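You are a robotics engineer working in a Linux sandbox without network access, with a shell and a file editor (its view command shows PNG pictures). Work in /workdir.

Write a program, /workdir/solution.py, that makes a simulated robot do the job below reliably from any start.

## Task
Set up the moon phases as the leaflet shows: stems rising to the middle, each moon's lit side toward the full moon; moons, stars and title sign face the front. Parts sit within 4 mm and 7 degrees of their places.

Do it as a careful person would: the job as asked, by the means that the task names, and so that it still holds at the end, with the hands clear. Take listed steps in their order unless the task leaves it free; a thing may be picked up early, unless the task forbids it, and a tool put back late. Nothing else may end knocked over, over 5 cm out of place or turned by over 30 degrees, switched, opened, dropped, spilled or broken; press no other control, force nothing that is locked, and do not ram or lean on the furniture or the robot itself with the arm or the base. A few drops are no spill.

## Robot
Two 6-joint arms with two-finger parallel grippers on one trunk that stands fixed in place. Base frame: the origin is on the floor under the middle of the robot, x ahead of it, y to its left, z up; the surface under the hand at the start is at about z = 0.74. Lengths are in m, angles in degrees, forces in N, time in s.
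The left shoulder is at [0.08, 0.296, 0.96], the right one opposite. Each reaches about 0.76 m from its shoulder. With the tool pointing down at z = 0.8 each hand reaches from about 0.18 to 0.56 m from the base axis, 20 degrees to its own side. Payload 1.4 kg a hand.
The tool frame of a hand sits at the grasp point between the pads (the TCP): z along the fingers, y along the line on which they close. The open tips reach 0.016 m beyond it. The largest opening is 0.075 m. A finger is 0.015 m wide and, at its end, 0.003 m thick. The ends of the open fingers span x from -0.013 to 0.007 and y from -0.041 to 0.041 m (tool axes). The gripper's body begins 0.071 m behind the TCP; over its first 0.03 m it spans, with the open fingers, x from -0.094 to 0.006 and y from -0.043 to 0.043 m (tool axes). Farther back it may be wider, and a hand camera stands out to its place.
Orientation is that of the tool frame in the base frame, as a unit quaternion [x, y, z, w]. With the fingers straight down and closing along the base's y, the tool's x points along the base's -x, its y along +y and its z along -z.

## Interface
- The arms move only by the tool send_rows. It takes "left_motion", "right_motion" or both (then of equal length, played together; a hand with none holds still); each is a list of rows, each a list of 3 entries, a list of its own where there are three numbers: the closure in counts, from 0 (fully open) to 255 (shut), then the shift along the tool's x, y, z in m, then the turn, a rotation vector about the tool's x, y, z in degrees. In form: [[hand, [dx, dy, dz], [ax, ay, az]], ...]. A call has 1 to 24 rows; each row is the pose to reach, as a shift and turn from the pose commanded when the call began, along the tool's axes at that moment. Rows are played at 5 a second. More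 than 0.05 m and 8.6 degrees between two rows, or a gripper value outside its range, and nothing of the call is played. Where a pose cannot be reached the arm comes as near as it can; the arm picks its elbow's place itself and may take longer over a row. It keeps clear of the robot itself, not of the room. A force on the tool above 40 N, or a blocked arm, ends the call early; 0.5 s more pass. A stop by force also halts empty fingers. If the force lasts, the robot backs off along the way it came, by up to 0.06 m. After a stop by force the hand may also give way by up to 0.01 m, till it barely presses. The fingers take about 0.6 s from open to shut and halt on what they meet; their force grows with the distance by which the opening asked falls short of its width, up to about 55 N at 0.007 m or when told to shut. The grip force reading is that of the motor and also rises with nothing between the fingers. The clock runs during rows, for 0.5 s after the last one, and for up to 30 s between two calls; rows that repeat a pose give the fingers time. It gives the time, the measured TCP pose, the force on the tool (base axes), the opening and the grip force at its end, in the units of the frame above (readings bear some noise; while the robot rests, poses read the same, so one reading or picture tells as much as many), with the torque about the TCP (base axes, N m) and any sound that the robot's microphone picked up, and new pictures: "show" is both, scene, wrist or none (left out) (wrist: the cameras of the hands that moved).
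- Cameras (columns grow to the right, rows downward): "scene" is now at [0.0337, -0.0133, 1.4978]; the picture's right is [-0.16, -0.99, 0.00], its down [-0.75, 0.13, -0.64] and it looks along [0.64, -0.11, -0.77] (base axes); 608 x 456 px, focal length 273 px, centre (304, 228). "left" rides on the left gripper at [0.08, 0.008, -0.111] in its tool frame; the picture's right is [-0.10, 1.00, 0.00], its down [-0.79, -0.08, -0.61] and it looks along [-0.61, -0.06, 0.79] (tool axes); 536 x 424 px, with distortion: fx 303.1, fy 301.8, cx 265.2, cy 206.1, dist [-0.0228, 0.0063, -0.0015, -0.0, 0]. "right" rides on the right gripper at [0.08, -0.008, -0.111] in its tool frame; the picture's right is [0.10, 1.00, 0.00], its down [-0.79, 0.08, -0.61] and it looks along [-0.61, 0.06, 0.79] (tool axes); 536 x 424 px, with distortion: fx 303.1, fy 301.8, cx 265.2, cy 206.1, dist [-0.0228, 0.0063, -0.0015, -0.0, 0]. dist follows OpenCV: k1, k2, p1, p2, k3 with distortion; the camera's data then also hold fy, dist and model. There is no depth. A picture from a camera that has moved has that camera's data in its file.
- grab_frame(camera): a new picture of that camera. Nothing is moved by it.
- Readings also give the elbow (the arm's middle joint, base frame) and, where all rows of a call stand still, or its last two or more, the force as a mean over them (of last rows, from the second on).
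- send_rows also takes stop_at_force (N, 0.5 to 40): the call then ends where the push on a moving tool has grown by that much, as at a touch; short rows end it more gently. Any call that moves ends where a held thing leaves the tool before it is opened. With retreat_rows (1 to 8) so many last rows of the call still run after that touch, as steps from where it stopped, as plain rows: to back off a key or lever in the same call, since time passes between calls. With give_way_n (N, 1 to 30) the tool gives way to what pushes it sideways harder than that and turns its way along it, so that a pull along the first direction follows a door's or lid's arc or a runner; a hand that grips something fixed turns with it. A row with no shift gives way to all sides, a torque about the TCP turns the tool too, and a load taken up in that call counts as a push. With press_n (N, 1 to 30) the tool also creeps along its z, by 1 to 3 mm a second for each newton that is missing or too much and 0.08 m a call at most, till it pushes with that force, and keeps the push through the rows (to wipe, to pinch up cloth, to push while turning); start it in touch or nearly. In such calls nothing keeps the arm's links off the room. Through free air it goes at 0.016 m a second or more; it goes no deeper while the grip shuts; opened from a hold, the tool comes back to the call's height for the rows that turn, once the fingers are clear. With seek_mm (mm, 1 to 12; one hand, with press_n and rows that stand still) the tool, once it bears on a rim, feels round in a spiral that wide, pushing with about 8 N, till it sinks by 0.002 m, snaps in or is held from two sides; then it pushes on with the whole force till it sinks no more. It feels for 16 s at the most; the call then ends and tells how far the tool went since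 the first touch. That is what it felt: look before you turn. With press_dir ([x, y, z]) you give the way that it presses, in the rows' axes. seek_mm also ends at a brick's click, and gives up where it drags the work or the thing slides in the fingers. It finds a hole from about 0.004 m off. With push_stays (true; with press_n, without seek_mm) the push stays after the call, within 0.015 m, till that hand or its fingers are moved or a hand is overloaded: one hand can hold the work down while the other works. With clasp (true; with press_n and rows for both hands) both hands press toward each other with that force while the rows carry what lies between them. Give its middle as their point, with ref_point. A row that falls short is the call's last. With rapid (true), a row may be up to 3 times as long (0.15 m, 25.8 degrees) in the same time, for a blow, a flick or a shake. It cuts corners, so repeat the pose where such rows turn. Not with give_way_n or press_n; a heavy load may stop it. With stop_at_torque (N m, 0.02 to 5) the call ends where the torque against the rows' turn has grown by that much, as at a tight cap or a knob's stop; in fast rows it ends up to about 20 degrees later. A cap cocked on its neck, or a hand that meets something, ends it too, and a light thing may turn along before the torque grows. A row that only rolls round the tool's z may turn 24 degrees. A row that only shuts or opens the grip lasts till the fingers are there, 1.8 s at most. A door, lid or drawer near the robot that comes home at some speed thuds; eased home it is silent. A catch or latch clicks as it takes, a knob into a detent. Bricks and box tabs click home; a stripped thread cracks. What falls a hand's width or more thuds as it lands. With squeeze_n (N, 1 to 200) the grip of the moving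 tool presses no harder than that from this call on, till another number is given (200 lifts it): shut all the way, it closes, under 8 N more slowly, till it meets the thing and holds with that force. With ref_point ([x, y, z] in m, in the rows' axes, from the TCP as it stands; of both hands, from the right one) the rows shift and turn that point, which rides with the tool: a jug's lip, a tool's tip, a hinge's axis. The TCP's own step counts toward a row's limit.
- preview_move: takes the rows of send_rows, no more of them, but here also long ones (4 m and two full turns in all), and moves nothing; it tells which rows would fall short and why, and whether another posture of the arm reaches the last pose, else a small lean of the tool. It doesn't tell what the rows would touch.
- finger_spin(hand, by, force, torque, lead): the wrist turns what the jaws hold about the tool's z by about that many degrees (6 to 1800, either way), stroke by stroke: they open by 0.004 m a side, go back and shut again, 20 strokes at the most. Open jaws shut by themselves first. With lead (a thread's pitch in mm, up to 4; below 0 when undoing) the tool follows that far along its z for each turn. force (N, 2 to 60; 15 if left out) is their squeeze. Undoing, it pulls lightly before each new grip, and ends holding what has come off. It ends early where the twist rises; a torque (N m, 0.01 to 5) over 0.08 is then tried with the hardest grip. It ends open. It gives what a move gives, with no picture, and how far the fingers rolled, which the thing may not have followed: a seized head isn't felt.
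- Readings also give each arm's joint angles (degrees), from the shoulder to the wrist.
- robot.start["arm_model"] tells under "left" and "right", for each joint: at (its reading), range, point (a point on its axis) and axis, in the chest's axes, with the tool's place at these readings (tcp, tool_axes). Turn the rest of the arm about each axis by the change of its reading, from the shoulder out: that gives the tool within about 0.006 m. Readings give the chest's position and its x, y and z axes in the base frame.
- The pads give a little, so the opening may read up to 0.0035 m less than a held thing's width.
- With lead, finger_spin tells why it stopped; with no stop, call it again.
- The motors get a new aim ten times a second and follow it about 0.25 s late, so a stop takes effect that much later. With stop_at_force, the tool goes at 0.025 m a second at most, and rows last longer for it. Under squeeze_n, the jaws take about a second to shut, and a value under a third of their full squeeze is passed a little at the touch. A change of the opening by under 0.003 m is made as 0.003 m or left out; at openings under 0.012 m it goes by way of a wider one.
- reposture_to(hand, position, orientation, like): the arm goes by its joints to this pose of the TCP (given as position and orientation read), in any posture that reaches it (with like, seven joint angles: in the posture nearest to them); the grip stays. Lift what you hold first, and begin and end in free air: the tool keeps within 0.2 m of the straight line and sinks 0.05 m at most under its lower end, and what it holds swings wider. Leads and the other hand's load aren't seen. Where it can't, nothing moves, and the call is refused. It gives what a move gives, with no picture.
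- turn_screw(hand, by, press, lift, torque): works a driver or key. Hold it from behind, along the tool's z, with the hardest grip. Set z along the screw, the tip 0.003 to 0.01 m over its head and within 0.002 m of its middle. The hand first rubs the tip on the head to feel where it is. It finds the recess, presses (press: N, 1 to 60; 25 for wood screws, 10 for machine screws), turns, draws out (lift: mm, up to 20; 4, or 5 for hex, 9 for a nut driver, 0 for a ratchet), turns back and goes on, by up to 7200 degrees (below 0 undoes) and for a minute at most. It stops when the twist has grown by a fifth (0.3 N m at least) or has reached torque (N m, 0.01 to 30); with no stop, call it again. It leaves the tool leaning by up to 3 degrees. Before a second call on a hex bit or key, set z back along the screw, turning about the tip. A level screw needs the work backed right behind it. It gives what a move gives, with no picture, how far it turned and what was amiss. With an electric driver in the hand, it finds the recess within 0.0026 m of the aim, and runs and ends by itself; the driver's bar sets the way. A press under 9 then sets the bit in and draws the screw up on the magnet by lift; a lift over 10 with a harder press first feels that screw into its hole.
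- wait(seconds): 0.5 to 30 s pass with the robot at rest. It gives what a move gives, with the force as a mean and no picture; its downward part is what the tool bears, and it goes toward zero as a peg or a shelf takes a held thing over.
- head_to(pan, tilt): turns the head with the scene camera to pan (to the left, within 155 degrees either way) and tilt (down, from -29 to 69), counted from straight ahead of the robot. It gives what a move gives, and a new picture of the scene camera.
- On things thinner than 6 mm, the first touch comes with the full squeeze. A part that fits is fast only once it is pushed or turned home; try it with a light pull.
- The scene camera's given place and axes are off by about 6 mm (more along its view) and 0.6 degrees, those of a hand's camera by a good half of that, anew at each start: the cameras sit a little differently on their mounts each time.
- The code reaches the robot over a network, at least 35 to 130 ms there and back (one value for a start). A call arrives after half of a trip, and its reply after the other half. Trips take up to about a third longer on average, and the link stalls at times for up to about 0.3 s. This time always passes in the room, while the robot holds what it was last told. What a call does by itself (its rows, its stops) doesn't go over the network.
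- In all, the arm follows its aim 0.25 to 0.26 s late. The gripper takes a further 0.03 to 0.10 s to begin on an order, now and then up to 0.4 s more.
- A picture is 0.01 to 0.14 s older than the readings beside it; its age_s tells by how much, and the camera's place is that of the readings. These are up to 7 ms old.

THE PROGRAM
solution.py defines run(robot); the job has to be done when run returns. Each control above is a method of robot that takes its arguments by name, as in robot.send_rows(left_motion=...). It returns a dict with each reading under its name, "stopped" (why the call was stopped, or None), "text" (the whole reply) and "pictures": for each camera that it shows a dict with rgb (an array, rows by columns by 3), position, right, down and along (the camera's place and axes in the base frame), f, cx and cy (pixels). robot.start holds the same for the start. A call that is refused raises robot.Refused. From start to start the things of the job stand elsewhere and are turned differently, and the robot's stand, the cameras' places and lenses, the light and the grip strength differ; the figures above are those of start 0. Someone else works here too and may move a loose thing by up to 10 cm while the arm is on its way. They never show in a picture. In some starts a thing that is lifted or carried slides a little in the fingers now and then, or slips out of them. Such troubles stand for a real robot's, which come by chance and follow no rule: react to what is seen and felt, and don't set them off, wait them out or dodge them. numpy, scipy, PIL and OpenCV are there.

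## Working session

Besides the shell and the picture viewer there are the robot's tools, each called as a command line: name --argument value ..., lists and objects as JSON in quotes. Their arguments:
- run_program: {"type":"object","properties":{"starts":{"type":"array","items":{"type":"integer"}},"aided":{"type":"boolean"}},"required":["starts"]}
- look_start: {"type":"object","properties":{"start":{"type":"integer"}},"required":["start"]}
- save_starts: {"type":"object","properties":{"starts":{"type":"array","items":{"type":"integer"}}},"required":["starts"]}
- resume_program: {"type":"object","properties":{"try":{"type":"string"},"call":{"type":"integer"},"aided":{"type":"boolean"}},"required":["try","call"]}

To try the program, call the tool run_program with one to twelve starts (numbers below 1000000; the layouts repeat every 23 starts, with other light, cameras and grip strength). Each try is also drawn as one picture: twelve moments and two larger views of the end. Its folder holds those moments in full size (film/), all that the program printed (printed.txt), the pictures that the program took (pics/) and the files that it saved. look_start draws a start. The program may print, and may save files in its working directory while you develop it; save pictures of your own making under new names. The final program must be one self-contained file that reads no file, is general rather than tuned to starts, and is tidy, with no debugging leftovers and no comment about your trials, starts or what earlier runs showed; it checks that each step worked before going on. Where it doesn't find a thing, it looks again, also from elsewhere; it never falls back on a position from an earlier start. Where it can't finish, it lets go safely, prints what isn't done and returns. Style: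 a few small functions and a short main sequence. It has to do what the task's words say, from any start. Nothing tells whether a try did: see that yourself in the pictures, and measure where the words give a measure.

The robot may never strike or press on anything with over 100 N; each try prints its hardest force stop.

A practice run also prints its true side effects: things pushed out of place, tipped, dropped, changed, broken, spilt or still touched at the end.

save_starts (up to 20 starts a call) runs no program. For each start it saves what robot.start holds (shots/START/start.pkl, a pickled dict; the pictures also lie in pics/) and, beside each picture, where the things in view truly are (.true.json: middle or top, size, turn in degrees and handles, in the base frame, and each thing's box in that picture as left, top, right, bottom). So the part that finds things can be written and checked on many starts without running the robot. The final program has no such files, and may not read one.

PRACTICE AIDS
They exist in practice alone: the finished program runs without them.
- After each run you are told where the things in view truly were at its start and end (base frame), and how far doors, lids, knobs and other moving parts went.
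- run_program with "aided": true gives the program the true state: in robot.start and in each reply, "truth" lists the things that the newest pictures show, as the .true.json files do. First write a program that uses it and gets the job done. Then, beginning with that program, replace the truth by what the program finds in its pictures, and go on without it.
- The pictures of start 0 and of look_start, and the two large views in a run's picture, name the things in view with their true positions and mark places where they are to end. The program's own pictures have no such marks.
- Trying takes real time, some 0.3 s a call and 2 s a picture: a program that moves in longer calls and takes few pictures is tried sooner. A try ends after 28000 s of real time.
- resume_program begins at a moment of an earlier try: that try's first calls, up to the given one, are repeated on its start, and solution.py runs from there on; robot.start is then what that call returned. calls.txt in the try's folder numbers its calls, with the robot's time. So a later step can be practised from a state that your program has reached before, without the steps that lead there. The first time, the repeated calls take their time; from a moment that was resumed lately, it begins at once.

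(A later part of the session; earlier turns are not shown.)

```bash
cd /workdir && sed -i 's/\btrue_pose\b/actual/g' src/*.py && grep -n "\bactual\b" src/*.py && python dev/build.py && sed -n 885,1200p solution.py
```

```text
src/e_arm.py:63:    def learn(self, actual):
src/e_arm.py:70:            self.error = self.error + gain @ between(now, actual)
src/e_arm.py:281:        actual = guess @ inv(seen) @ self.pose
src/e_arm.py:282:        off = norm((actual - self.pose)[:2, 3])
src/e_arm.py:285:        self.learn(actual)
src/g_steps.py:75:    actual, part.local, tally = fits[np.argmax([(f[2][:2] @ [1, -0.55]).sum() - 14 * k for k, f in enumerate(fits)])]
src/g_steps.py:76:    arm.log(f"hand {share(tally).round(2)} {tally[0, 1]}", between(arm.pose, actual))
src/g_steps.py:77:    arm.learn(actual)
unused in edges {'low'}
undefined set() unused names set()
unused attrs set()
2320 lines; longest 143
# ---------------------------------------------------------------- reading the sign

# The thick strokes of the lettering: mm from the sign's left end, at their top and at their foot.
STROKES = [(x, x) for x in (13.7, 21.3, 27.4, 32.8, 54.4, 59.6, 66.8, 71, 78)] + [(46.3, 50.2), (82.5, 89)]
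FLIPS = [shift(z=Sign.middle) @ np.diag([x, y, x * y, 1]) @ shift(z=-Sign.middle) for x in (1, -1) for y in (1, -1)]


def legibility(shot, T):
    """How well the lettering of a sign in this pose shows; 0 where its front is turned away or hidden."""
    eye = shot.eye(T @ shift(z=Sign.middle))
    pixels = shot.pixels(T, lattice(span(-0.044, 0.044, 0.0005), [-0.002], span(0.025, 0.011, 0.001)).reshape(177, 15, 3))
    free = sample(shot.free, pixels)
    if -eye[1] < 0.25 * norm(eye) or free.mean() < 0.5:
        return 0
    ink = sum(np.exp(-((span(9, 91, 0.5)[:, None] - np.linspace(top, foot, 9)) / 1.7) ** 2) for top, foot in STROKES)
    face, strokes = [np.float32(image - cv2.blur(image, (1, 21))) for image in (tones(sample(shot.rgb, pixels))[..., 0], -ink)]
    return cv2.matchTemplate(face.clip(-0.3, 0.3) * free, strokes, cv2.TM_CCOEFF_NORMED).max()


def way_round(views, T, before):
    """The sign's pose with the outline of T: by its lettering, else with its back in view and its ends as they were before."""
    poses = [T @ flip for flip in FLIPS]
    scores = [max(legibility(shot, M) for shot in views) for M in poses]
    if max(scores) > 0.5:
        return poses[np.argmax(scores)]
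    return max([M for M in poses if views[-1].eye(M)[1] > 0], key=lambda M: M[:3, 0] @ before[:3, 0])


# ---------------------------------------------------------------- one arm

class Arm:
    """An arm whose readings are corrected by what its camera sees.

    error holds six joint offsets and a shift that lead from the read pose to the true one.
    lag is how far the joints trail their aim.
    """

    def __init__(self, robot, kit, name):
        self.robot, self.kit, self.name, self.side = robot, kit, name, 1 if name == "left" else -1
        self.note(robot.start)
        self.aim, self.gap, self.lag, self.error = self.read, OPEN, np.zeros(6), np.zeros(9)
        self.usual, self.wood, self.last_fix, self.located = np.zeros(9), None, np.zeros(3), set()
        self.doubt = np.diag(np.r_[1, 1.5, 1.5, 2, 2, 2.5, 0.012, 0.012, 0.004] ** 2)
        self.mount = inv(self.read) @ Shot(robot.start["pictures"][name]).camera

    def note(self, reply):
        self.read = pose(Rotation.from_quat(reply[self.name + "_orientation"]), reply[self.name + "_position"])
        self.opening, self.angles = reply[self.name + "_finger_gap"], reply[self.name + "_joint angles"]

    def corrected(self, error):
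        return shift(*error[6:]) @ tool_pose(self.side, joints(self.side, self.read) + error[:6])

    @property
    def pose(self):
        return self.corrected(self.error)

    @property
    def held(self):
        return next((part for part in self.kit.parts if part.on is self), None)

    @property
    def rest(self):
        return np.array([22 * self.side, -15, 95, 80, 0, 0])

    @property
    def parked(self):
        return abs(joints(self.side, self.pose) - self.rest).max() < 6

    def ease(self, T):
        """Degrees to the nearest joint limit; the stretched elbow counts as a wide limit."""
        q = joints(self.side, shift(*-self.usual[6:]) @ T) - self.usual[:6]
        return np.minimum(np.minimum(q - JOINT_LOW, JOINT_HIGH - q).min(-1), (q[..., 2] - 24) / 2.5)

    def obstacles(self):
        hull = np.vstack(finger_corners(self.other.opening) + [BODY_POINTS])
        return np.vstack([self.kit.cloud(self.held), put(self.other.pose, hull)])

    def clearance(self, T, gap, cloud, load=None):
        """Clearance of the hand at T, of its wrist and of its forearm."""
        balls = np.vstack(link_balls(self.side, T)[1:3])
        gaps = cdist(cloud[cloud[:, 2] > balls[:, 2].min() - 0.09], balls[:, :3]) - balls[:, 3]
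        return min(clearance(T, gap, cloud, load), gaps.min(initial=1) + 0.004)

    def room(self, T, gap, cloud, load=None):
        """Clearance at T, also from the other arm, even if that draws back."""
        others = [(self.other.side, self.other.pose @ shift(z=-back)) for back in (0, 0.05)]
        return min(self.clearance(T, gap, cloud, load), min(arm_gap((self.side, T), other) for other in others) - 0.015)

    def learn(self, actual):
        """Kalman step that makes the corrected pose agree with the one that the camera gave."""
        self.doubt += np.diag(np.r_[[0.2] * 6, [0.002] * 3] ** 2)
        for _ in range(2):
            now = self.pose
            J = np.stack([between(now, self.corrected(self.error + step)) for step in np.eye(9) * 1e-4], 1) / 1e-4
            gain = self.doubt @ J.T @ inv(J @ self.doubt @ J.T + np.eye(6) * 1e-10)
            self.error = self.error + gain @ between(now, actual)
        self.doubt -= gain @ J @ self.doubt

    def joints_for(self, T):
        return joints(self.side, shift(*-self.error[6:]) @ T) - self.error[:6] - self.lag

    def rows(self, aims):
        """The aims as rows; their turns go on steadily past a half turn."""
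        rows, last = [], np.zeros(3)
        for step in (between(self.aim, T) for T in aims):
            angle = np.degrees(step[3:])
            last = min(angle, angle * (1 - 360 / (norm(angle) + 1e-9)), key=lambda way: norm(way - last))
            rows.append([int(round(255 * (1 - self.gap / OPEN))), step[:3].tolist(), last.tolist()])
        return {self.name + "_motion": rows}

    def can_play(self, aims):
        return "fall short" not in self.robot.preview_move(**self.rows(aims[::-(1 + len(aims) // 24)][::-1]))["text"]

    def play(self, aims, gap=None):
        """Sends a list of aims as rows. A stop or a pose out of reach is a setback."""
        self.gap = self.gap if gap is None else min(gap, OPEN)
        for first in range(0, len(aims), 20):
            try:
                reply = self.robot.send_rows(**self.rows(aims[first:first + 20]))
            except self.robot.Refused as refusal:
                raise Setback(f"{self.name} arm: {refusal}") from None
            self.note(reply)
            self.aim = aims[first:first + 20][-1]
            trouble = reply["stopped"] or "out of reach" in reply["text"] and "a pose is out of reach"
            if self.held and (self.opening < 0.0015 or "left the tool" in reply["text"]):
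                trouble = f"the {self.held.name} has slipped out"
                self.held.lose()
            if trouble:
                self.aim, self.lag = self.read, np.zeros(6)
                raise Setback(f"{self.name} arm: {trouble}")

    def ramp(self, q, step=0.035, twist=7):
        """Aims on the joints' straight way to each of the joint vectors q in turn."""
        aims, last = [], joints(self.side, self.aim)
        for goal in np.clip(q, JOINT_LOW + 0.5, JOINT_HIGH - 0.5):
            probes = [tool_pose(self.side, last + (goal - last) * k / 8) for k in range(9)]
            moves = np.array([between(a, b) for a, b in zip(probes, probes[1:])])
            count = 1 + int(8 * max(norm(moves[:, :3], axis=1).max() / step,
                                    np.degrees(norm(moves[:, 3:], axis=1).max()) / twist))
            aims += [tool_pose(self.side, last + (goal - last) * (k + 1) / count) for k in range(count)]
            last = goal
        return aims

    def glide(self, *path, step=0.012, gap=None):
        """Short moves through the given poses."""
        aims = self.ramp([self.joints_for(T) for T in path], step, 5)
        self.play(aims + aims[-1:], gap)

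    def sidle(self, goal):
        """A short move that ends with the unloaded joints turning the same way each time, so that their play is alike."""
        q = self.joints_for(goal)
        aims = self.ramp([q + SIDLE, q], 0.012, 5)
        self.play(aims + aims[-1:])

    def rest_here(self):
        """Takes the present lag as given, so that the next move starts from where the hand truly is."""
        self.lag = joints(self.side, self.read) - joints(self.side, self.aim)

    def relax(self):
        """Aims at where the hand is, so that it pushes no more."""
        self.lag = np.zeros(6)
        self.play(self.ramp([joints(self.side, self.read)], 0.008, 3))

    def settle(self, goal, tip, tolerance=0.0006):
        """Comes down onto a pose with every joint moving the same way each time, till the tip is there."""
        for trust in (1, 0.6, 0.5, 0.4, 0.4, 0.4):
            q, lag = self.joints_for(goal), self.lag
            rise = self.joints_for(shift(z=0.008) @ goal) - q
            back = rise + np.r_[0.6, 0.5 * np.sign(rise[1:4]), 0.9, 0.9]
            self.play(self.ramp([q + back * share for share in (1, 1, 0.65, 0.35, 0.15, 0.05, 0, 0)]))
            if norm((self.aim - self.read)[:3, 3]) > 0.025:
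                raise Setback(f"something is in the {self.name} hand's way")
            self.rest_here()
            miss = put(self.pose, tip) - put(goal, tip)
            if norm(miss[:2]) < tolerance and abs(miss[2]) < 0.002:
                return
            self.lag = lag + trust * (self.lag - lag)

    def fingers(self, gap):
        self.play([self.aim] * 3, gap)

    def draw_up(self, height):
        """Lifts a held part straight out of its seat, easing it round so that it does not jam."""
        start, lead = self.pose, 0.0
        while self.pose[2, 3] < start[2, 3] + height:
            if lead > 0.035:
                raise Setback(f"the {self.held.name} is stuck")
            was, rock = self.pose[2, 3], 0.002 * (lead > 0.018)
            drift = (start - self.pose)[:2, 3] / 2
            self.play([shift(*drift * k / 4 + rock * np.array(way), 0.0015 * k) @ self.aim
                       for k, way in enumerate(((1, 1), (-1, 1), (-1, -1), (0, 0)), 1)])
            lead += 0.006 - (self.pose[2, 3] - was)
        self.rest_here()

    def retreat(self):
        """Stops pushing and draws back: upward with a load, else along the opened fingers."""
        with suppress(Setback):
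            self.relax()
            if self.held:
                self.draw_up(0.025)
            elif not self.parked:
                self.fingers(max(self.gap, self.opening + SPARE))
                self.glide(self.pose @ shift(z=-0.035))

    def way_room(self, way, gap, cloud, load):
        """How much more room than needed there is on a way through joint vectors; less is needed near its ends."""
        legs = [a + (b - a) * k for a, b in zip(way, way[1:]) for k in span(0, 1, 3 / (abs(b - a).max() + 3))]
        poses = [tool_pose(self.side, q) for q in legs]
        needed = [min(0.03, 0.004 + 0.25 * min(norm((T - end)[:3, 3]) for end in (poses[0], poses[-1]))) for T in poses]
        return min(self.room(T, gap, cloud, load) - need for T, need in zip(poses, needed))

    def way_to(self, goal, gap):
        """Aims for a longer way, with the shoulder raised as far as it takes to keep clear of everything."""
        self.lag, held = np.zeros(6), self.held
        cloud, load = self.obstacles(), held and put(held.local, held.points[::3])
        start, end = joints(self.side, self.pose), joints(self.side, goal)
        lifts, rise = sorted(itertools.product((0, 8, 16, 28, 42), repeat=2), key=sum), np.array([0, -1, 0, 0.7, 0, 0])
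        best, detours = (-1, None), np.random.default_rng(0).normal(0, 9, (2 * len(lifts), 2, 6))
        for (up, down), (out, back) in zip(lifts * 3, [(0, 0)] * len(lifts) + list(detours)):
            way = [start, *np.clip([start + out + up * rise, end + back + down * rise], WAY_LOW, JOINT_HIGH - 4), end]
            room = self.way_room(way, max(self.opening, gap or 0), cloud, load)
            if room > best[0]:
                aims = self.ramp([self.joints_for(tool_pose(self.side, q)) for q in way[1:]])
                if self.can_play(aims):
                    best = room, aims + aims[-1:]
            if best[0] >= -0.008 * np.any(out):
                break
        return best[1]

    def travel(self, *goals, gap=None):
        """Goes to the first of the goals to which there is a way."""
        for goal in goals:
            aims = self.way_to(goal, gap)
            if aims:
                return self.play(aims, gap)
        raise Blocked(f"the {self.name} arm finds no way")

    def park(self):
        """Raises the hand out of the head camera's view and out of the other arm's way."""
        if not self.parked:
            self.travel(tool_pose(self.side, self.rest))
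            if abs(joints(self.side, self.read) - joints(self.side, self.aim)).max() > 2:
                self.restate_aim()

    def restate_aim(self):
        """Rows are relative, so one that fell short leaves the robot's aim off this one for good; an absolute move mends that."""
        with suppress(self.robot.Refused):
            self.note(self.robot.reposture_to(hand=self.name, position=self.aim[:3, 3].tolist(), like=list(self.angles),
                                              orientation=Rotation.from_matrix(self.aim[:3, :3]).as_quat().tolist()))

    def look(self):
        """A new picture, placed by the corrected pose. A stretched arm is given time to come to rest."""
        if joints(self.side, self.read)[2] < 32:
            self.note(self.robot.wait(seconds=1.5))
        reply = self.robot.grab_frame(camera=self.name)
        shot = Shot(reply["pictures"][self.name])
        shot.camera = self.pose @ self.mount
        return shot

    def view_of(self, part, frame, low=0.0):
        """Edge model, about a frame that rides with the part, of what hands and neighbours leave in view of it."""
        to_part, to_frame = inv(frame) @ part.pose, inv(frame)
        solids = [(to_frame @ p.pose, faces) for p in self.kit.parts if p.known for faces in p.cores]
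        for arm in (self, self.other):
            sides = [arm.pose @ np.diag([1, sign, 1, 1]) @ shift(y=arm.opening / 2) for sign in (1, -1)]
            solids += [(to_frame @ T, faces) for T in sides for faces in FINGER_FACES] + [(to_frame @ arm.pose, BODY_FACES[0])]
        return lambda eye: unhidden(moved(to_part, part.edges(put(inv(to_part), eye), low)), eye, solids)

    def find_fingers(self):
        """Corrects the camera's mount by the outline of the open fingers; tells whether it found them."""
        ends = [(ends + [0, self.opening / 2, 0]) * [1, sign, 1] for ends in FINGER_OUTLINE for sign in (1, -1)]
        outline = np.vstack([line(*pair, min(0.003, norm(pair[1] - pair[0]) / 4)) for pair in ends])
        seen, quality = search(self.look(), lambda eye: outline, self.pose, [0.005] * 3 + [0.35] * 3, 20,
                               zooms=span(0.91, 1.09, 0.03))
        if quality > 0.75:
            self.mount = inv(seen) @ self.pose @ self.mount
        return quality > 0.75

    def past_hands(self, shot):
        """A picture without what the hands and their loads cover."""
        for arm in (self, self.other):
            load = [put(arm.held.local, solid) for solid in arm.held.solids] if arm.held else []
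            shot = shot.without(arm.pose, finger_corners(arm.opening) + BODY[:1] + load)
        return shot

    def locate(self, board, wide=False):
        """Takes a picture, fits a board in it and corrects the arm's pose, and the picture's, by it.

        A board that this hand has found since the last setback and now finds far off has been moved.
        """
        shot, model = self.look(), self.kit.model(board)
        middle = shift(*put(inv(board.pose), self.pose[:3, 3]))

        def about_hand(eye):
            return moved(inv(middle), model(put(middle, eye)))
        way_since = norm(middle[:3, 3] - self.last_fix)
        guess, spread = board.pose @ middle, np.array([0.01, 0.01, 0.01, 2, 2, 3]) * min(0.25 + way_since / 0.15, 1)
        seek = partial(search, self.past_hands(shot), about_hand, spread=spread, turns=span(-4, 4, 2), zooms=(0.95, 1, 1.05))
        seen, quality = seek(guess, reach=70 if wide else 30)
        if quality < 0.6:
            again, better = seek(seen, reach=30)
            seen, quality = (again, better) if better > quality + 0.1 else (seen, quality)
        actual = guess @ inv(seen) @ self.pose
        off = norm((actual - self.pose)[:2, 3])
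        if quality < 0.36 + 8 * min(off, 0.02) or off > 0.018 and board in self.located:
            raise Setback(f"the {board.name} is not where it was")
        self.learn(actual)
        self.located.add(board)
        shot.camera, self.last_fix = self.pose @ self.mount, put(inv(board.pose), self.pose[:3, 3])
        return shot


# ---------------------------------------------------------------- choosing grips


def comfort(arm, poses, gap, cloud, load=None):
```

```bash
cd /workdir && sed -n 1200,1760p solution.py
```

```text
def comfort(arm, poses, gap, cloud, load=None):
    """1 or more where the poses are easy to reach and have room, 0 or less where they cannot be had."""
    score = min(arm.ease(np.array(poses)).min() / 10, 1.3)
    for T in poses:
        if score > 0:
            score = min(score, (arm.clearance(T, gap, cloud, load) + 0.002) / 0.011)
    return score


def blindness(arm, T, spot, cloud):
    """A penalty for a spot that the hand's camera would not see well."""
    camera = T @ arm.mount
    ray = put(inv(camera), spot)
    P = put(inv(camera), cloud)
    share = P @ ray / (ray @ ray)
    ahead = (share > 0) & (share < 1 - 0.02 / norm(ray))
    free = norm(P - share[:, None] * ray, axis=1)[ahead].min(initial=1)
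    return max(0, np.degrees(np.arctan2(-ray[1], ray[2])) - 27) / 6 + max(0, 0.012 - free) / 0.012


def near(cloud, T, radius=0.3):
    return cloud[norm(cloud - T[:3, 3], axis=1) < radius]


def way_in(T):
    return [T @ shift(z=-back) for back in (0, 0.02, 0.045)]


def pick_options(arm, part, grip, width, cloud):
    """The best comfort with which a part can be lifted in this grip, and the part's turn for it."""
    options = []
    for yaw in range(0, 360, 10) if part.period == 0 else [0]:
        T = part.pose @ turn("z", yaw) @ grip
        score = comfort(arm, way_in(T) + [shift(z=0.03) @ T], width + SPARE, cloud)
        if score > 0:
            score *= 1 - 0.5 * min(blindness(arm, T, put(T, [0, 0, 0.02]), cloud), 1)
        options.append((score - 0.002 * abs(joints(arm.side, T)[4:]).sum(), yaw))
    return max(options)


def place_options(arm, part, grip, width, cloud):
    """The best merit with which a part can be set in, and by how much it is then turned from its place."""
    options, place = [], arm.kit.stand.pose @ part.place
    for yaw in [0] if part.lean else range(-180, 180, 10):
        T = place @ turn("z", yaw) @ turn("x", part.lean) @ grip
        over = shift(z=part.depth + 0.015) @ T
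        score = comfort(arm, way_in(T) + [over], width + SPARE, cloud)
        if score > 0:
            left = abs(wrap(yaw, part.period)) if part.period else 0
            hidden = blindness(arm, shift(z=part.depth + 0.004) @ T, put(place, [0, 0, part.depth - 0.004]), cloud)
            score -= min(hidden, 1) + 0.25 * (left > 0) + left / 400 + 0.002 * abs(joints(arm.side, T)[4:]).sum()
        else:
            score = -3 + min(arm.ease(np.array([T, over])).min() / 10, clearance(T, width + SPARE, cloud) / 0.005, 0)
        options.append((score, yaw))
    return max(options)


def plan_transfer(arms, part):
    """The arm, grip, width and turn that take a part to its place most comfortably."""
    kit, best = arms[0].kit, (-3, None)
    cloud = kit.cloud(part)
    here, there = near(cloud, part.pose), near(kit.cloud(part, part.stem), kit.stand.pose @ part.place)
    for arm, (grip, width) in itertools.product(arms, part.grips):
        picking, pick_yaw = pick_options(arm, part, grip, width, here)
        if picking > 0:
            placing = place_options(arm, part, grip, width, there)[0]
            merit = (min(picking, placing) + 0.3 * (picking + placing) - lean_of(grip @ turn("y", 180)) / 150
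                     - grip[2, 3] * 2 - part.misgiving(arm, grip))
            if merit > best[0]:
                best = merit, (arm, grip, width, pick_yaw)
    if best[1] is None:
        raise Blocked(f"no grip takes the {part.name} to its place")
    return best[1]


def plan_twist(arms, part, angle):
    """The arm, grip and swing that turn a part in its seat by the angle, or as far toward it as can be."""
    cloud, best = near(arms[0].kit.cloud(part, part.stem), part.pose), (-9, None)
    for arm, (grip, width) in itertools.product(arms, part.grips):
        start = min(comfort(arm, way_in(part.pose @ grip), width + SPARE, cloud), 1)
        hidden = min(blindness(arm, part.pose @ grip, put(part.pose, [0, 0, part.middle]), cloud), 1)
        for total in (angle, angle - part.period * np.sign(angle)):
            score = start
            for swing in span(0, total, 10)[1:]:
                if score > 0:
                    score = min(score, comfort(arm, way_in(part.pose @ turn("z", swing) @ grip), width + SPARE, cloud))
                left = abs(wrap(angle - swing, part.period))
                merit = (score - 0.4 * (left > 1) - left / 90 - abs(swing) / 900 - 0.3 * hidden
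                         - lean_of(grip @ turn("y", 180)) / 150 - 5 * width - part.misgiving(arm, grip))
                if score > 0 and left < max(0.9 * abs(angle), 1) and merit > best[0]:
                    best = merit, (arm, grip, width, swing)
    if best[1] is None:
        raise Blocked(f"no grip turns the {part.name} to the front")
    return best[1]


def plan_pinch(arms, sign):
    """The arm and the pose of its hand with the fingertips just over the top edge of the sign in its place."""
    place, options = arms[0].kit.stand.pose @ sign.place, []
    cloud = near(arms[0].kit.cloud(sign), place)
    for arm, lean, (grip, _) in itertools.product(arms, (16, 20, 24), grips(0, [0], (0, 180), (0, 10, 20), (-0.02, 0, 0.02))):
        grip = shift(0, 0.0005, sign.size[2] - 0.004) @ turn("x", lean) @ grip @ shift(z=-0.007)
        score = comfort(arm, way_in(place @ grip), 0.022, cloud)
        if score > 0:
            options.append((score - lean_of(grip @ turn("y", 180)) / 100 - sign.misgiving(arm, grip), arm, grip))
    if not options:
        raise Blocked("no hand gets to the top of the title sign")
    return max(options, key=lambda option: option[0])[1:]


# ---------------------------------------------------------------- a good place for the stand

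def excess(value, limit, scale):
    return (np.maximum(value - limit, 0) / scale) ** 2


def stand_costs(kit, states):
    """For poses of the stand (x, y, yaw): the toll for passing through, and how awkward it is to work there."""
    yaws = np.radians(states[:, 2:])
    spine = states[:, None, :2] + span(-0.195, 0.195, 0.015)[:, None] * np.c_[np.cos(yaws), np.sin(yaws)][:, None]
    free, low = np.ones((600, 600), np.uint8), np.array([-0.3, -0.75])
    for thing in kit.boards[1:] + [kit.leaflet] * kit.leaflet.known:
        points = put(thing.pose, thing.points)
        cells = (points[points[:, 2] < TABLE + 0.05, :2] - low) / CELL
        cv2.fillConvexPoly(free, cv2.convexHull(cells[:, ::-1].round().astype(np.int32)), 0)
    rows, columns = ((spine - low) / CELL).round().astype(int).transpose(2, 0, 1)
    room = cv2.distanceTransform(free, cv2.DIST_L2, 5)[rows, columns].min(1) * CELL - 0.032
    left, right = (norm(spine - [0.06, y], axis=2) for y in (0.3, -0.3))
    middle, nearest = np.minimum(left, right)[:, 13], spine[..., 0].min(1)
    toll = (1 + excess(-room, -0.035, 0.008) + 300 * (room < 0) + excess(middle, 0.49, 0.02)
            + excess(-states[:, 0], -0.3, 0.02) + excess(-nearest, -0.2, 0.01) + excess(abs(spine[..., 1]).max(1), 0.35, 0.01))
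    own_end = np.maximum(left.min(1), right.min(1))
    awkward = (excess(right.max(1), 0.57, 0.04) + excess(left[:, 3:-3].max(1), 0.58, 0.04) + excess(own_end, 0.43, 0.03)
               + excess(-nearest, -0.36, 0.03) + excess(abs(wrap(states[:, 2] + 85)), 5, 12) + excess(-room, -0.06, 0.025))
    return toll, awkward


def stand_route(kit):
    """The way on which the stand gets to where it faces the robot and both arms reach its holes.

    Gives the poses on the way and how much is gained by going there.
    """
    now, steps = np.r_[kit.stand.pose[:2, 3], yaw_of(kit.stand.pose)], np.array([0.015, 0.015, 5])
    axes = [np.arange(low + (value - low) % step, high, step)
            for value, step, low, high in zip(now, steps, (0.18, -0.33, -180), (0.69, 0.33, 180))]
    states, index = lattice(*axes), np.arange(np.prod([len(a) for a in axes])).reshape([len(a) for a in axes])
    toll, awkward = stand_costs(kit, states)
    moves = [move for move in itertools.product((-1, 0, 1), repeat=3) if move > (0, 0, 0)]
    sources, targets = np.tile(index.ravel(), len(moves)), np.concatenate([np.roll(index, m, (0, 1, 2)).ravel() for m in moves])
    change = states[targets] - states[sources]
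    lengths = norm(np.c_[change[:, :2], wrap(change[:, 2]) / 400], axis=1) * (toll[sources] + toll[targets]) / 2
    graph = coo_matrix((np.where(norm(change[:, :2], axis=1) < 0.03, lengths, 99), (sources, targets)))
    first = norm((states - now) / steps, axis=1).argmin()
    distance, previous = dijkstra(graph, False, first, True)
    route = [(distance + awkward).argmin()]
    while route[-1] != first:
        route.append(previous[route[-1]])
    return [upright(x, y, TABLE, yaw) for x, y, yaw in states[route[::-1]]], awkward[first] - awkward[route[0]]


STAND_GRIPS = [shift(x, 0, 0.007) @ turn("x", lean) @ hand(yaw, tilt) @ shift(z=-0.016)
               for x, lean, yaw, tilt in itertools.product((0, -0.03, 0.03), (0, -10, 10), (0, 180), (0, 10, 20, 30))]


def plan_slide(arms, route):
    """The arm and grip that take the stand farthest along its route, and how many poses that is."""
    stand = arms[0].kit.stand
    cloud, best = near(arms[0].kit.cloud(stand), route[0], 0.6), (0, None)
    for arm, grip in itertools.product(arms, STAND_GRIPS):
        easy = arm.ease(np.array(route) @ grip)
        first = min(arm.ease(np.array(way_in(route[0] @ grip))))
        if first > 3:
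            count = np.argmin(np.r_[easy > np.minimum(3 + np.arange(len(route)), 11), False])
            count = next((k for k in range(count) if clearance(shift(z=0.01) @ route[k] @ grip, OPEN, cloud) < 0.008), count)
            merit = (count * (1 - 4 * abs(grip[0, 3]) - abs(grip[2, 1]) - lean_of(grip @ turn("y", 180)) / 300)
                     * min(0.4 + first / 20, 1) / (1 + 3 * stand.misgiving(arm, grip)))
            if merit > best[0]:
                best = merit, (arm, grip, count)
    if best[1] is None:
        raise Setback("no grip moves the stand")
    return best[1]


# ---------------------------------------------------------------- taking and setting parts

def disturbed(part):
    """Poses that a part in its seat may have after a knock: turned, or tipped together with its stem."""
    poses = [part.pose @ turn("z", yaw) for yaw in range(-80, 90, 20) if part.period and not part.lean]
    if part.stem and part.on is part.stem.on:
        foot = part.on.pose @ upright(*put(part.place, [0, 0, -0.03]), yaw_of(part.local))
        poses += [foot @ turn("z", a) @ turn("x", 4) @ turn("z", -a) @ shift(z=0.03) for a in range(0, 360, 60)]
    return poses


def measure_standing(arm, part, views, loosely=False):
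    """Refines the pose of a part that stands on a board, unless it is hidden; loosely, if it may not sit right."""
    board = part.on
    model = arm.view_of(part, part.pose, max(0.0, board.size[2] - part.local[2, 3] + 0.002))
    if sum(len(model(view.eye(part.pose))) for view in views) >= 14:
        play = np.array(part.play) * ([1.5, 1.5, 6, 1.5, 1.5, 1] if loosely else 1)
        seen, quality = fit(views, model, part.pose, play, (7, 5, 3, 2, 2)[not loosely:])
        if len(views) > 1 and loosely and quality < 0.8:
            seen, quality = max([(seen, quality)] + [fit(views, model, T, play, (5, 3, 2, 2)) for T in disturbed(part)],
                                key=lambda found: found[1] + 0.06 * (found[0] is seen))
        if quality < 0.4 and board is arm.kit.moon_rack:
            seen, quality = search(views[0], model, part.pose, play * [2, 2, 1, 1, 1, 1], 14)
        if quality < (0.4 if loosely or part.stem else 0.27):
            raise Missing(part)
        part.local = inv(board.pose) @ seen


def look_at(arm, thing):
    view = arm.locate(thing.on or thing)
    if thing.on:
        measure_standing(arm, thing, [view])


def by_brass(shot, tone):
    """The picture with only those edges counting that lie next to brass or its glare."""
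    return shot.changed(likely=cv2.dilate(colour_maps(shot, tone)[..., 1] + (shot.rgb[..., 1] > 228) * shot.free, np.ones((3, 3))))


def fit_held(arm, own, side, low):
    """The poses of a hand and of its load that fit this hand's picture and the other's, and the tallies of the fit."""
    part, stand, pads = arm.held, arm.kit.stand, arm.pose @ shift(z=0.006)
    to_part, to_stand, model = inv(pads) @ part.pose, inv(pads) @ stand.pose, arm.view_of(part, pads, low)
    terms = [(side, model, lambda x: pads @ nudge(x[:6]) @ nudge(x[6:])),
             (own, model, lambda x: pads @ nudge(x[6:])),
             (arm.past_hands(own.changed(likely=np.ones_like(own.likely))), arm.kit.model(stand),
              lambda x: pads @ inv(nudge(x[:6])) @ to_stand)]
    x, tally = adjust(terms, [0.006, 0.006, 0.006, 1.5, 1.5, 1.5, 0.0015, 0.0007, 0.0015, 1, 2, 1], np.zeros(12))
    return pads @ nudge(x[:6]) @ shift(z=-0.006), shift(z=0.006) @ nudge(x[6:]) @ to_part, tally


def likeliest_slip(arm, views):
    """The pose in the hand that fits the pictures best, of all that a part gets by sliding and turning between the pads."""
    part, pads = arm.held, shift(z=0.006)
    slips = lattice(span(-0.012, 0.012, 0.0015), span(-0.033, 0.015, 0.0015), span(-45, 45, 2.5))
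    along, model = part.local[:3, 2], arm.view_of(part, arm.pose)
    across = np.cross([0, 1, 0], along)
    moves = [pads @ turn("y", angle) @ shift(*a * across + b * along - pads[:3, 3]) for a, b, angle in slips]
    gripped = cdist((inv(moves @ part.local) @ pads)[:, :3, 3], part.points).min(1) < 0.009
    total = sum(votes(shot.past(arm.kit.but(part, part.stem)), model(shot.eye(arm.pose)), arm.pose @ moves) for shot in views)
    return moves[((total - abs(slips) @ [200, 150, 0.2]) * gripped).argmax()] @ part.local


def measure_held(arm, views, low=0.0, carried=False):
    """Refines the poses of a hand and of its load by the pictures of both hands; tells whether the other one sees the load."""
    part = arm.held
    pair = [by_brass(shot, board_tone(shot, arm.kit.stand)) for shot in views] if isinstance(part, Stem) else views
    fits = [fit_held(arm, *pair, low)]
    if carried or share(fits[0][2][0]) < 0.6 and not low:
        part.local = likeliest_slip(arm, pair)
        fits.append(fit_held(arm, *pair, low))
    actual, part.local, tally = fits[np.argmax([(f[2][:2] @ [1, -0.55]).sum() - 14 * k for k, f in enumerate(fits)])]
    arm.learn(actual)
    views[0].camera = arm.pose @ arm.mount
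    return tally[0, 0] > 0.45 * tally[0, 1] - 3


def both_views(arm):
    return [each.locate(arm.kit.stand) for each in (arm, arm.other)]


def look_from(arm, spot, heading, tilt, distance=0.28, shunned=None):
    """Brings the hand's camera to see a spot from near a heading and tilt, and not along the shunned heading."""
    cloud, options = near(arm.obstacles(), shift(*spot), 0.6), []
    for yaw, lean in itertools.product(range(-80, 81, 10), range(-10, 51, 10)):
        R = hand(heading + yaw, lean)
        for extra, aside in itertools.product((0, 0.04, 0.08, 0.12), (-0.3, 0, 0.3)):
            T = shift(*spot - put(R @ arm.mount, (distance + extra) * np.array([aside, -0.22, 0.975]))) @ R
            sight = np.degrees(np.arctan2(*(spot - (T @ arm.mount)[:3, 3])[1::-1]))
            along = 0 if shunned is None else max(0, 1 - abs(wrap(sight - shunned, 180)) / 25)
            options.append((-(wrap(sight - heading) / 60) ** 2 / 2 - abs(lean - tilt) / 200 - 2 * extra - abs(aside) / 2 - along, T))
    easy, best = arm.ease(np.array([T for _, T in options])), []
    for score, T in sorted([(s + min(e / 12, 1), T) for (s, T), e in zip(options, easy) if e > 4], key=lambda o: -o[0]):
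        if len(best) < 6 or score > best[-1][0]:
            score -= 4 * max(0, 1 - arm.room(T, OPEN, cloud) / 0.03) + blindness(arm, T, spot, cloud)
            best = sorted(best + [(score, T)], key=lambda b: -b[0])[:6]
    arm.travel(*[T for _, T in best], gap=OPEN)


def bearing(arm, spot):
    return np.degrees(np.arctan2(spot[1] - 0.3 * arm.side, spot[0] - 0.06))


def watch(arm, spot, aside=0):
    """Brings this hand's camera to see a spot at about a right angle to the other hand's view."""
    sight = spot - (arm.other.pose @ arm.other.mount)[:3, 3]
    across = np.degrees(np.arctan2(sight[1], sight[0])) + 90
    own = bearing(arm, spot)
    look_from(arm, spot, own + 0.8 * wrap(across - own, 180) + aside, 25, 0.22, yaw_of(arm.kit.stand.pose))


def standoff(arm, T, gap, least=0.04):
    """The nearest pose behind T that has room for the errors of a long move."""
    cloud = arm.kit.cloud()
    poses = [T @ shift(z=-back) for back in span(least, 0.1, 0.01)]
    poses = [P for P in poses if arm.ease(P) > 0] or poses[:1]
    return max(poses, key=lambda P: min(clearance(P, gap, cloud), 0.018))


def shut_on(arm, part, width, gap):
    arm.fingers(0)
    if not max(width - 0.0065, 0.001) < arm.opening < width + 0.004:
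        arm.fingers(gap)
        raise Missing(part)
    arm.rest_here()


def straddle(arm, part, grip, width, gap):
    """Brings the open fingers round a standing thing by sight."""
    arm.other.park()
    arm.travel(standoff(arm, part.pose @ grip, gap), gap=gap)
    look_at(arm, part)
    arm.glide(part.pose @ grip @ shift(z=-0.04), part.pose @ grip @ shift(z=-0.025))
    for tolerance in (0.0035, 0.0035, 0.0035, 0.005, 0.008):
        arm.rest_here()
        look_at(arm, part)
        miss = between(arm.pose, part.pose @ grip)
        if norm(miss[:3] * [1, 3, 1]) < tolerance:
            return
        if abs(miss[1]) > max(0.005, (gap - width) / 2 - 0.002):
            arm.glide(arm.pose @ shift(z=min(0, miss[2] - 0.04)), *[part.pose @ grip @ shift(z=-back) for back in (0.04, 0.025)])
        elif norm(miss[:3]) < 0.01:
            arm.settle(part.pose @ grip, [0, 0, 0], 0.001)
        else:
            arm.glide(part.pose @ grip)
    raise Setback(f"the {arm.name} hand does not get to the {part.name}")


def grasp(arm, part, grip, width):
    """Shuts the fingers on a standing part and checks that it is between them."""
    cloud, part.tried = arm.kit.cloud(part, part.stem), [(arm, grip)]
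    gap = width + SPARE * (2 if clearance(part.pose @ grip, width + 2 * SPARE, cloud) > 0.003 else 1.25)
    straddle(arm, part, grip, width, gap)
    shut_on(arm, part, width, gap)
    look_at(arm, part)
    offset = between(arm.pose, part.pose @ grip)
    if norm(offset[:3]) > 0.009:
        raise Setback(f"the {part.name} sits badly in the {arm.name} hand")
    part.on, part.local = arm, nudge(offset * [1, 0, 1, 0, 1, 0]) @ inv(grip)


def release(arm, part, width, watched=False):
    """Lets go of a part that sits in the stand, draws back and looks how it stands.

    The leaning sign drops upright between the half open fingers, which then open wide so as not to tip it again.
    """
    stand = arm.kit.stand
    local = inv(stand.pose) @ part.pose
    part.on, part.local = stand, upright(*part.place[:3, 3], yaw_of(local))
    if part.lean:
        arm.relax()
        arm.fingers(0.0125)
    arm.fingers(0.024 if part.lean else width + SPARE)
    arm.glide(arm.pose @ shift(z=-0.025), standoff(arm, arm.pose, arm.gap))
    measure_standing(arm, part, both_views(arm) if watched else [arm.locate(stand)], loosely=True)


def right_up(arm, part):
    """A moon that is heavier on its lit side sags that way, so it is levered a little to its dark side."""
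    if part.stem:
        seat, weight = upright(*put(arm.kit.stand.pose @ part.place, [0, 0, -0.004]), yaw_of(part.pose)), min(1 + part.terminator, 1)
        for out, lean in weight * np.array([(0.0035, 6), (0.001, 3)]):
            ways = [seat @ way @ inv(part.local) for way in (shift(-out) @ turn("y", -lean), shift(-out - lean / 2500))]
            arm.glide(max(ways, key=lambda T: min(arm.ease(T), 3)), step=0.002)


def entrance(kit, part, yaw):
    """The pose of a part that is about to enter its hole, or to slip over its stem."""
    T = kit.stand.pose @ part.place @ upright(0, 0, part.depth, yaw) @ turn("x", part.lean)
    if part.stem:
        T[:3, 3] = put(part.stem.pose, [0, 0, part.stem.length])
    return T


def align(arm, part, yaw, offset):
    """Brings the held part to a pose given from its entrance, by the sight of both hands; tells whether they see it."""
    for attempt in range(5):
        views = both_views(arm)
        if not measure_held(arm, views, carried=attempt == 0):
            return False
        if part.stem:
            measure_standing(arm, part.stem, views)
        goal = entrance(arm.kit, part, yaw) @ offset
        miss = between(goal, part.pose)
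        if attempt and norm(miss[:2]) < 0.0009 and abs(miss[2]) < 0.0025 and norm(miss[3:]) < np.radians(1.5):
            break
        arm.settle(goal @ inv(part.local), part.local[:3, 3])
    return True


def sink(arm, part, mouth):
    """Lowers the held part in small steps, pushing only lightly; tells whether it went in."""
    lead = 0.0
    while True:
        sunk = mouth[2, 3] - part.pose[2, 3]
        if sunk > part.depth - 0.002 or lead > (0.012 if sunk > 0.002 else 0.0065):
            return sunk > 0.6 * part.depth
        step = 0.004 if sunk > 0.002 else 0.0025
        drift = (mouth - part.pose)[:2, 3]
        if norm(drift) > 0.006:
            return False
        arm.play([shift(*drift * k / 4, -step * k / 2) @ arm.aim for k in (1, 2)])
        lead += step - (mouth[2, 3] - part.pose[2, 3] - sunk)


def plug_in(arm, part, yaw, attempt):
    """One try at getting a pin into its hole or a socket over its stem."""
    aside = shift(*0.001 * np.array([(0, 0), (0, 0), (0, 0), (1, 0), (-1, 0), (0, 1), (0, -1)][attempt]))
    if not (align(arm, part, yaw, aside @ shift(z=0.003)) and sink(arm, part, entrance(arm.kit, part, yaw) @ aside)):
        return False
    seen = measure_held(arm, both_views(arm), 0 if part.stem else part.depth + 0.002)
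    miss = between(entrance(arm.kit, part, yaw), part.pose)
    return seen and norm(miss[:2]) < 0.0045 and miss[2] < -0.5 * part.depth


def slot_in(arm, sign, yaw, attempt):
    """One try at the slot: the end farther from the grip dips in first, then strokes along the slot work the rest in."""
    far = 1 if inv(sign.local)[0, 3] < 0 else -1

    def at(x, y, z, pitch):
        return turn("x", -sign.lean) @ shift(far * x / 1000, y / 1000, z / 1000) @ turn("y", far * pitch) @ turn("x", sign.lean)

    def stroke(*goal):
        mouth = entrance(arm.kit, sign, yaw)
        arm.glide(mouth @ at(*goal) @ inv(sign.local), step=0.003)
        return 1000 * between(mouth @ turn("x", -sign.lean), sign.pose)[1:3]
    behind = (1, 0, 2)[attempt % 3]
    if not align(arm, sign, yaw, at(-1, behind, 5, 1)):
        return False
    stroke(-1, behind, -3, 1)
    stroke(16, 0, -3, 1)
    for along, pull in ((10, 6), (-12, 9), (12, 12), (-12, 15), (12, 18)):
        behind, height = stroke(along, -pull, -5, 0)
        if height < -1.5 or behind < -3:
            break
    for along, down in ((-14, 6), (14, 7), (0, 13)):
        stroke(along, -1 - pull / 2, -down, 0)
    seen = measure_held(arm, both_views(arm), 0.005)
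    ends = put(inv(arm.kit.stand.pose @ sign.place) @ sign.pose, [(-0.05, 0, 0), (0.05, 0, 0)])
    return seen and abs(ends[:, 1]).max() < 0.003 and ends[:, 2].max() < sign.depth - 0.002


def insert(arm, part, yaw):
    mouth = entrance(arm.kit, part, yaw)
    arm.travel(mouth @ shift(z=0.02) @ inv(part.local))
    arm.locate(arm.kit.stand)
    for attempt in range(7):
        if attempt % 2 == 0:
            watch(arm.other, put(mouth, [0, 0, 0.005]), (0, -35, 35, 0)[attempt // 2])
        if (slot_in if part.lean else plug_in)(arm, part, yaw, attempt):
            return
        arm.draw_up(mouth[2, 3] + 0.012 - part.pose[2, 3])
    raise Setback(f"the {part.name} does not go in")


def pick(arms, part):
    arm, grip, width, yaw = plan_transfer(arms, part)
    part.local = part.local @ turn("z", yaw)
    grasp(arm, part, grip, width)
    arm.glide(shift(z=0.035) @ arm.pose, step=0.006)


def place(arm, part):
    kit, width = arm.kit, arm.opening
    yaw = place_options(arm, part, inv(part.local), width, near(kit.cloud(part, part.stem), kit.stand.pose @ part.place))[1]
    insert(arm, part, yaw)
    right_up(arm, part)
    release(arm, part, width, watched=True)


def off_front(part):
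    return wrap(yaw_of(part.place) - yaw_of(part.local), part.period) if part.period else 0


def off_place(part):
    return norm(put(part.local - part.place, [0, 0, part.middle])[:2])


def straight(part):
    return abs(off_front(part)) < 3.5 and (part.stem is None or off_place(part) < 0.0033)


def turn_held(arm, part, swing, end):
    """Turns a gripped part in its seat by about the swing, till its yaw is the end."""
    stand = arm.kit.stand
    seat = put(stand.pose @ part.place, [0, 0, -0.003])
    for _ in range(3):
        now = yaw_of(part.pose)
        swing += wrap(end - now - swing, part.period)
        if abs(swing) < 1:
            return
        arm.glide(*[upright(*seat, now + a) @ inv(part.local) for a in span(0, swing, 8)[1:]])
        arm.lag[[0, 4, 5]] = (joints(arm.side, arm.read) - joints(arm.side, arm.aim))[[0, 4, 5]]
        arm.locate(stand)
        swing = 0


def twist(arms, part):
    """Turns a part in its seat, in as many strokes as it takes, till it faces the front and stands upright."""
    for _ in range(6):
        if straight(part):
            return
        angle = off_front(part)
        arm, grip, width, swing = plan_twist(arms, part, angle)
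        end = yaw_of(part.pose) + swing
        grasp(arm, part, grip, width)
        try:
            turn_held(arm, part, swing, end)
            right_up(arm, part)
        finally:
            release(arm, part, width)
    raise Setback(f"the {part.name} does not turn to the front")


def slant(arm, sign, views):
    """By about how much the sign leans in its slot: not at all, or as far as it can either way."""
    place, leans = arm.kit.stand.pose @ sign.place, (0, 6, -6)
    model, play = arm.view_of(sign, sign.pose, sign.depth + 0.002), [0.001, 0.0003, 0.0002, 1.5, 0.2, 0.5]
    shares = [fit(views, model, place @ turn("x", lean), play, (3, 2, 2))[1] - 0.1 * (lean != 0) for lean in leans]
    return leans[np.argmax(shares)]


def unwedge(arms, sign):
    """Closes the fingertips loosely round the top of a sign that sticks aslant in its slot, so that it settles upright."""
    arm, grip = plan_pinch(arms, sign)
    sign.failed.append((arm, grip))
    straddle(arm, arm.kit.stand, sign.place @ grip, 0.008, 0.022)
    arm.fingers(0.007)
    arm.fingers(0.022)
    arm.glide(arm.pose @ shift(z=-0.025), standoff(arm, arm.pose, arm.gap))
    sign.local, sign.wedged = sign.place, False


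def slide(arm, grip, route):
    """Slides the stand along a route with part of its weight taken up, leading it by as much as it trails."""
    stand, lead = arm.kit.stand, np.zeros(3)

    def short_of(T):
        return np.r_[(T - stand.pose)[:2, 3], wrap(yaw_of(T) - yaw_of(stand.pose))]
    grasp(arm, stand, grip, stand.size[1])
    try:
        for T in route[:-1:2] + route[-1:] * 4:
            if T is route[-1] and (abs(short_of(T)) < [0.005, 0.005, 2]).all():
                break
            x, y, yaw = np.clip(lead + 0.5 * short_of(T), [-0.045, -0.045, -10], [0.045, 0.045, 10])
            arm.glide(shift(x, y, 0.031) @ T @ turn("z", yaw) @ inv(stand.local))
            lead = np.clip(lead + 0.6 * short_of(T), [-0.035, -0.035, -8], [0.035, 0.035, 8])
            if (abs(short_of(T)) > [0.04, 0.04, 15]).any():
                raise Setback("the stand does not follow")
    finally:
        stand.on, stand.local = None, level(stand.pose)
        arm.relax()
        arm.fingers(OPEN)
        arm.glide(arm.pose @ shift(z=-0.05))


# ---------------------------------------------------------------- parts that have fallen
```

```bash
cd /workdir && cp solution.py dev/final_v3.py && rm -rf dev/src_v3 && cp -r src dev/src_v3 && python -c "import solution" && md5sum solution.py
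```

```text
d73236f86e0d4d29507cef09e993f8be  solution.py
```

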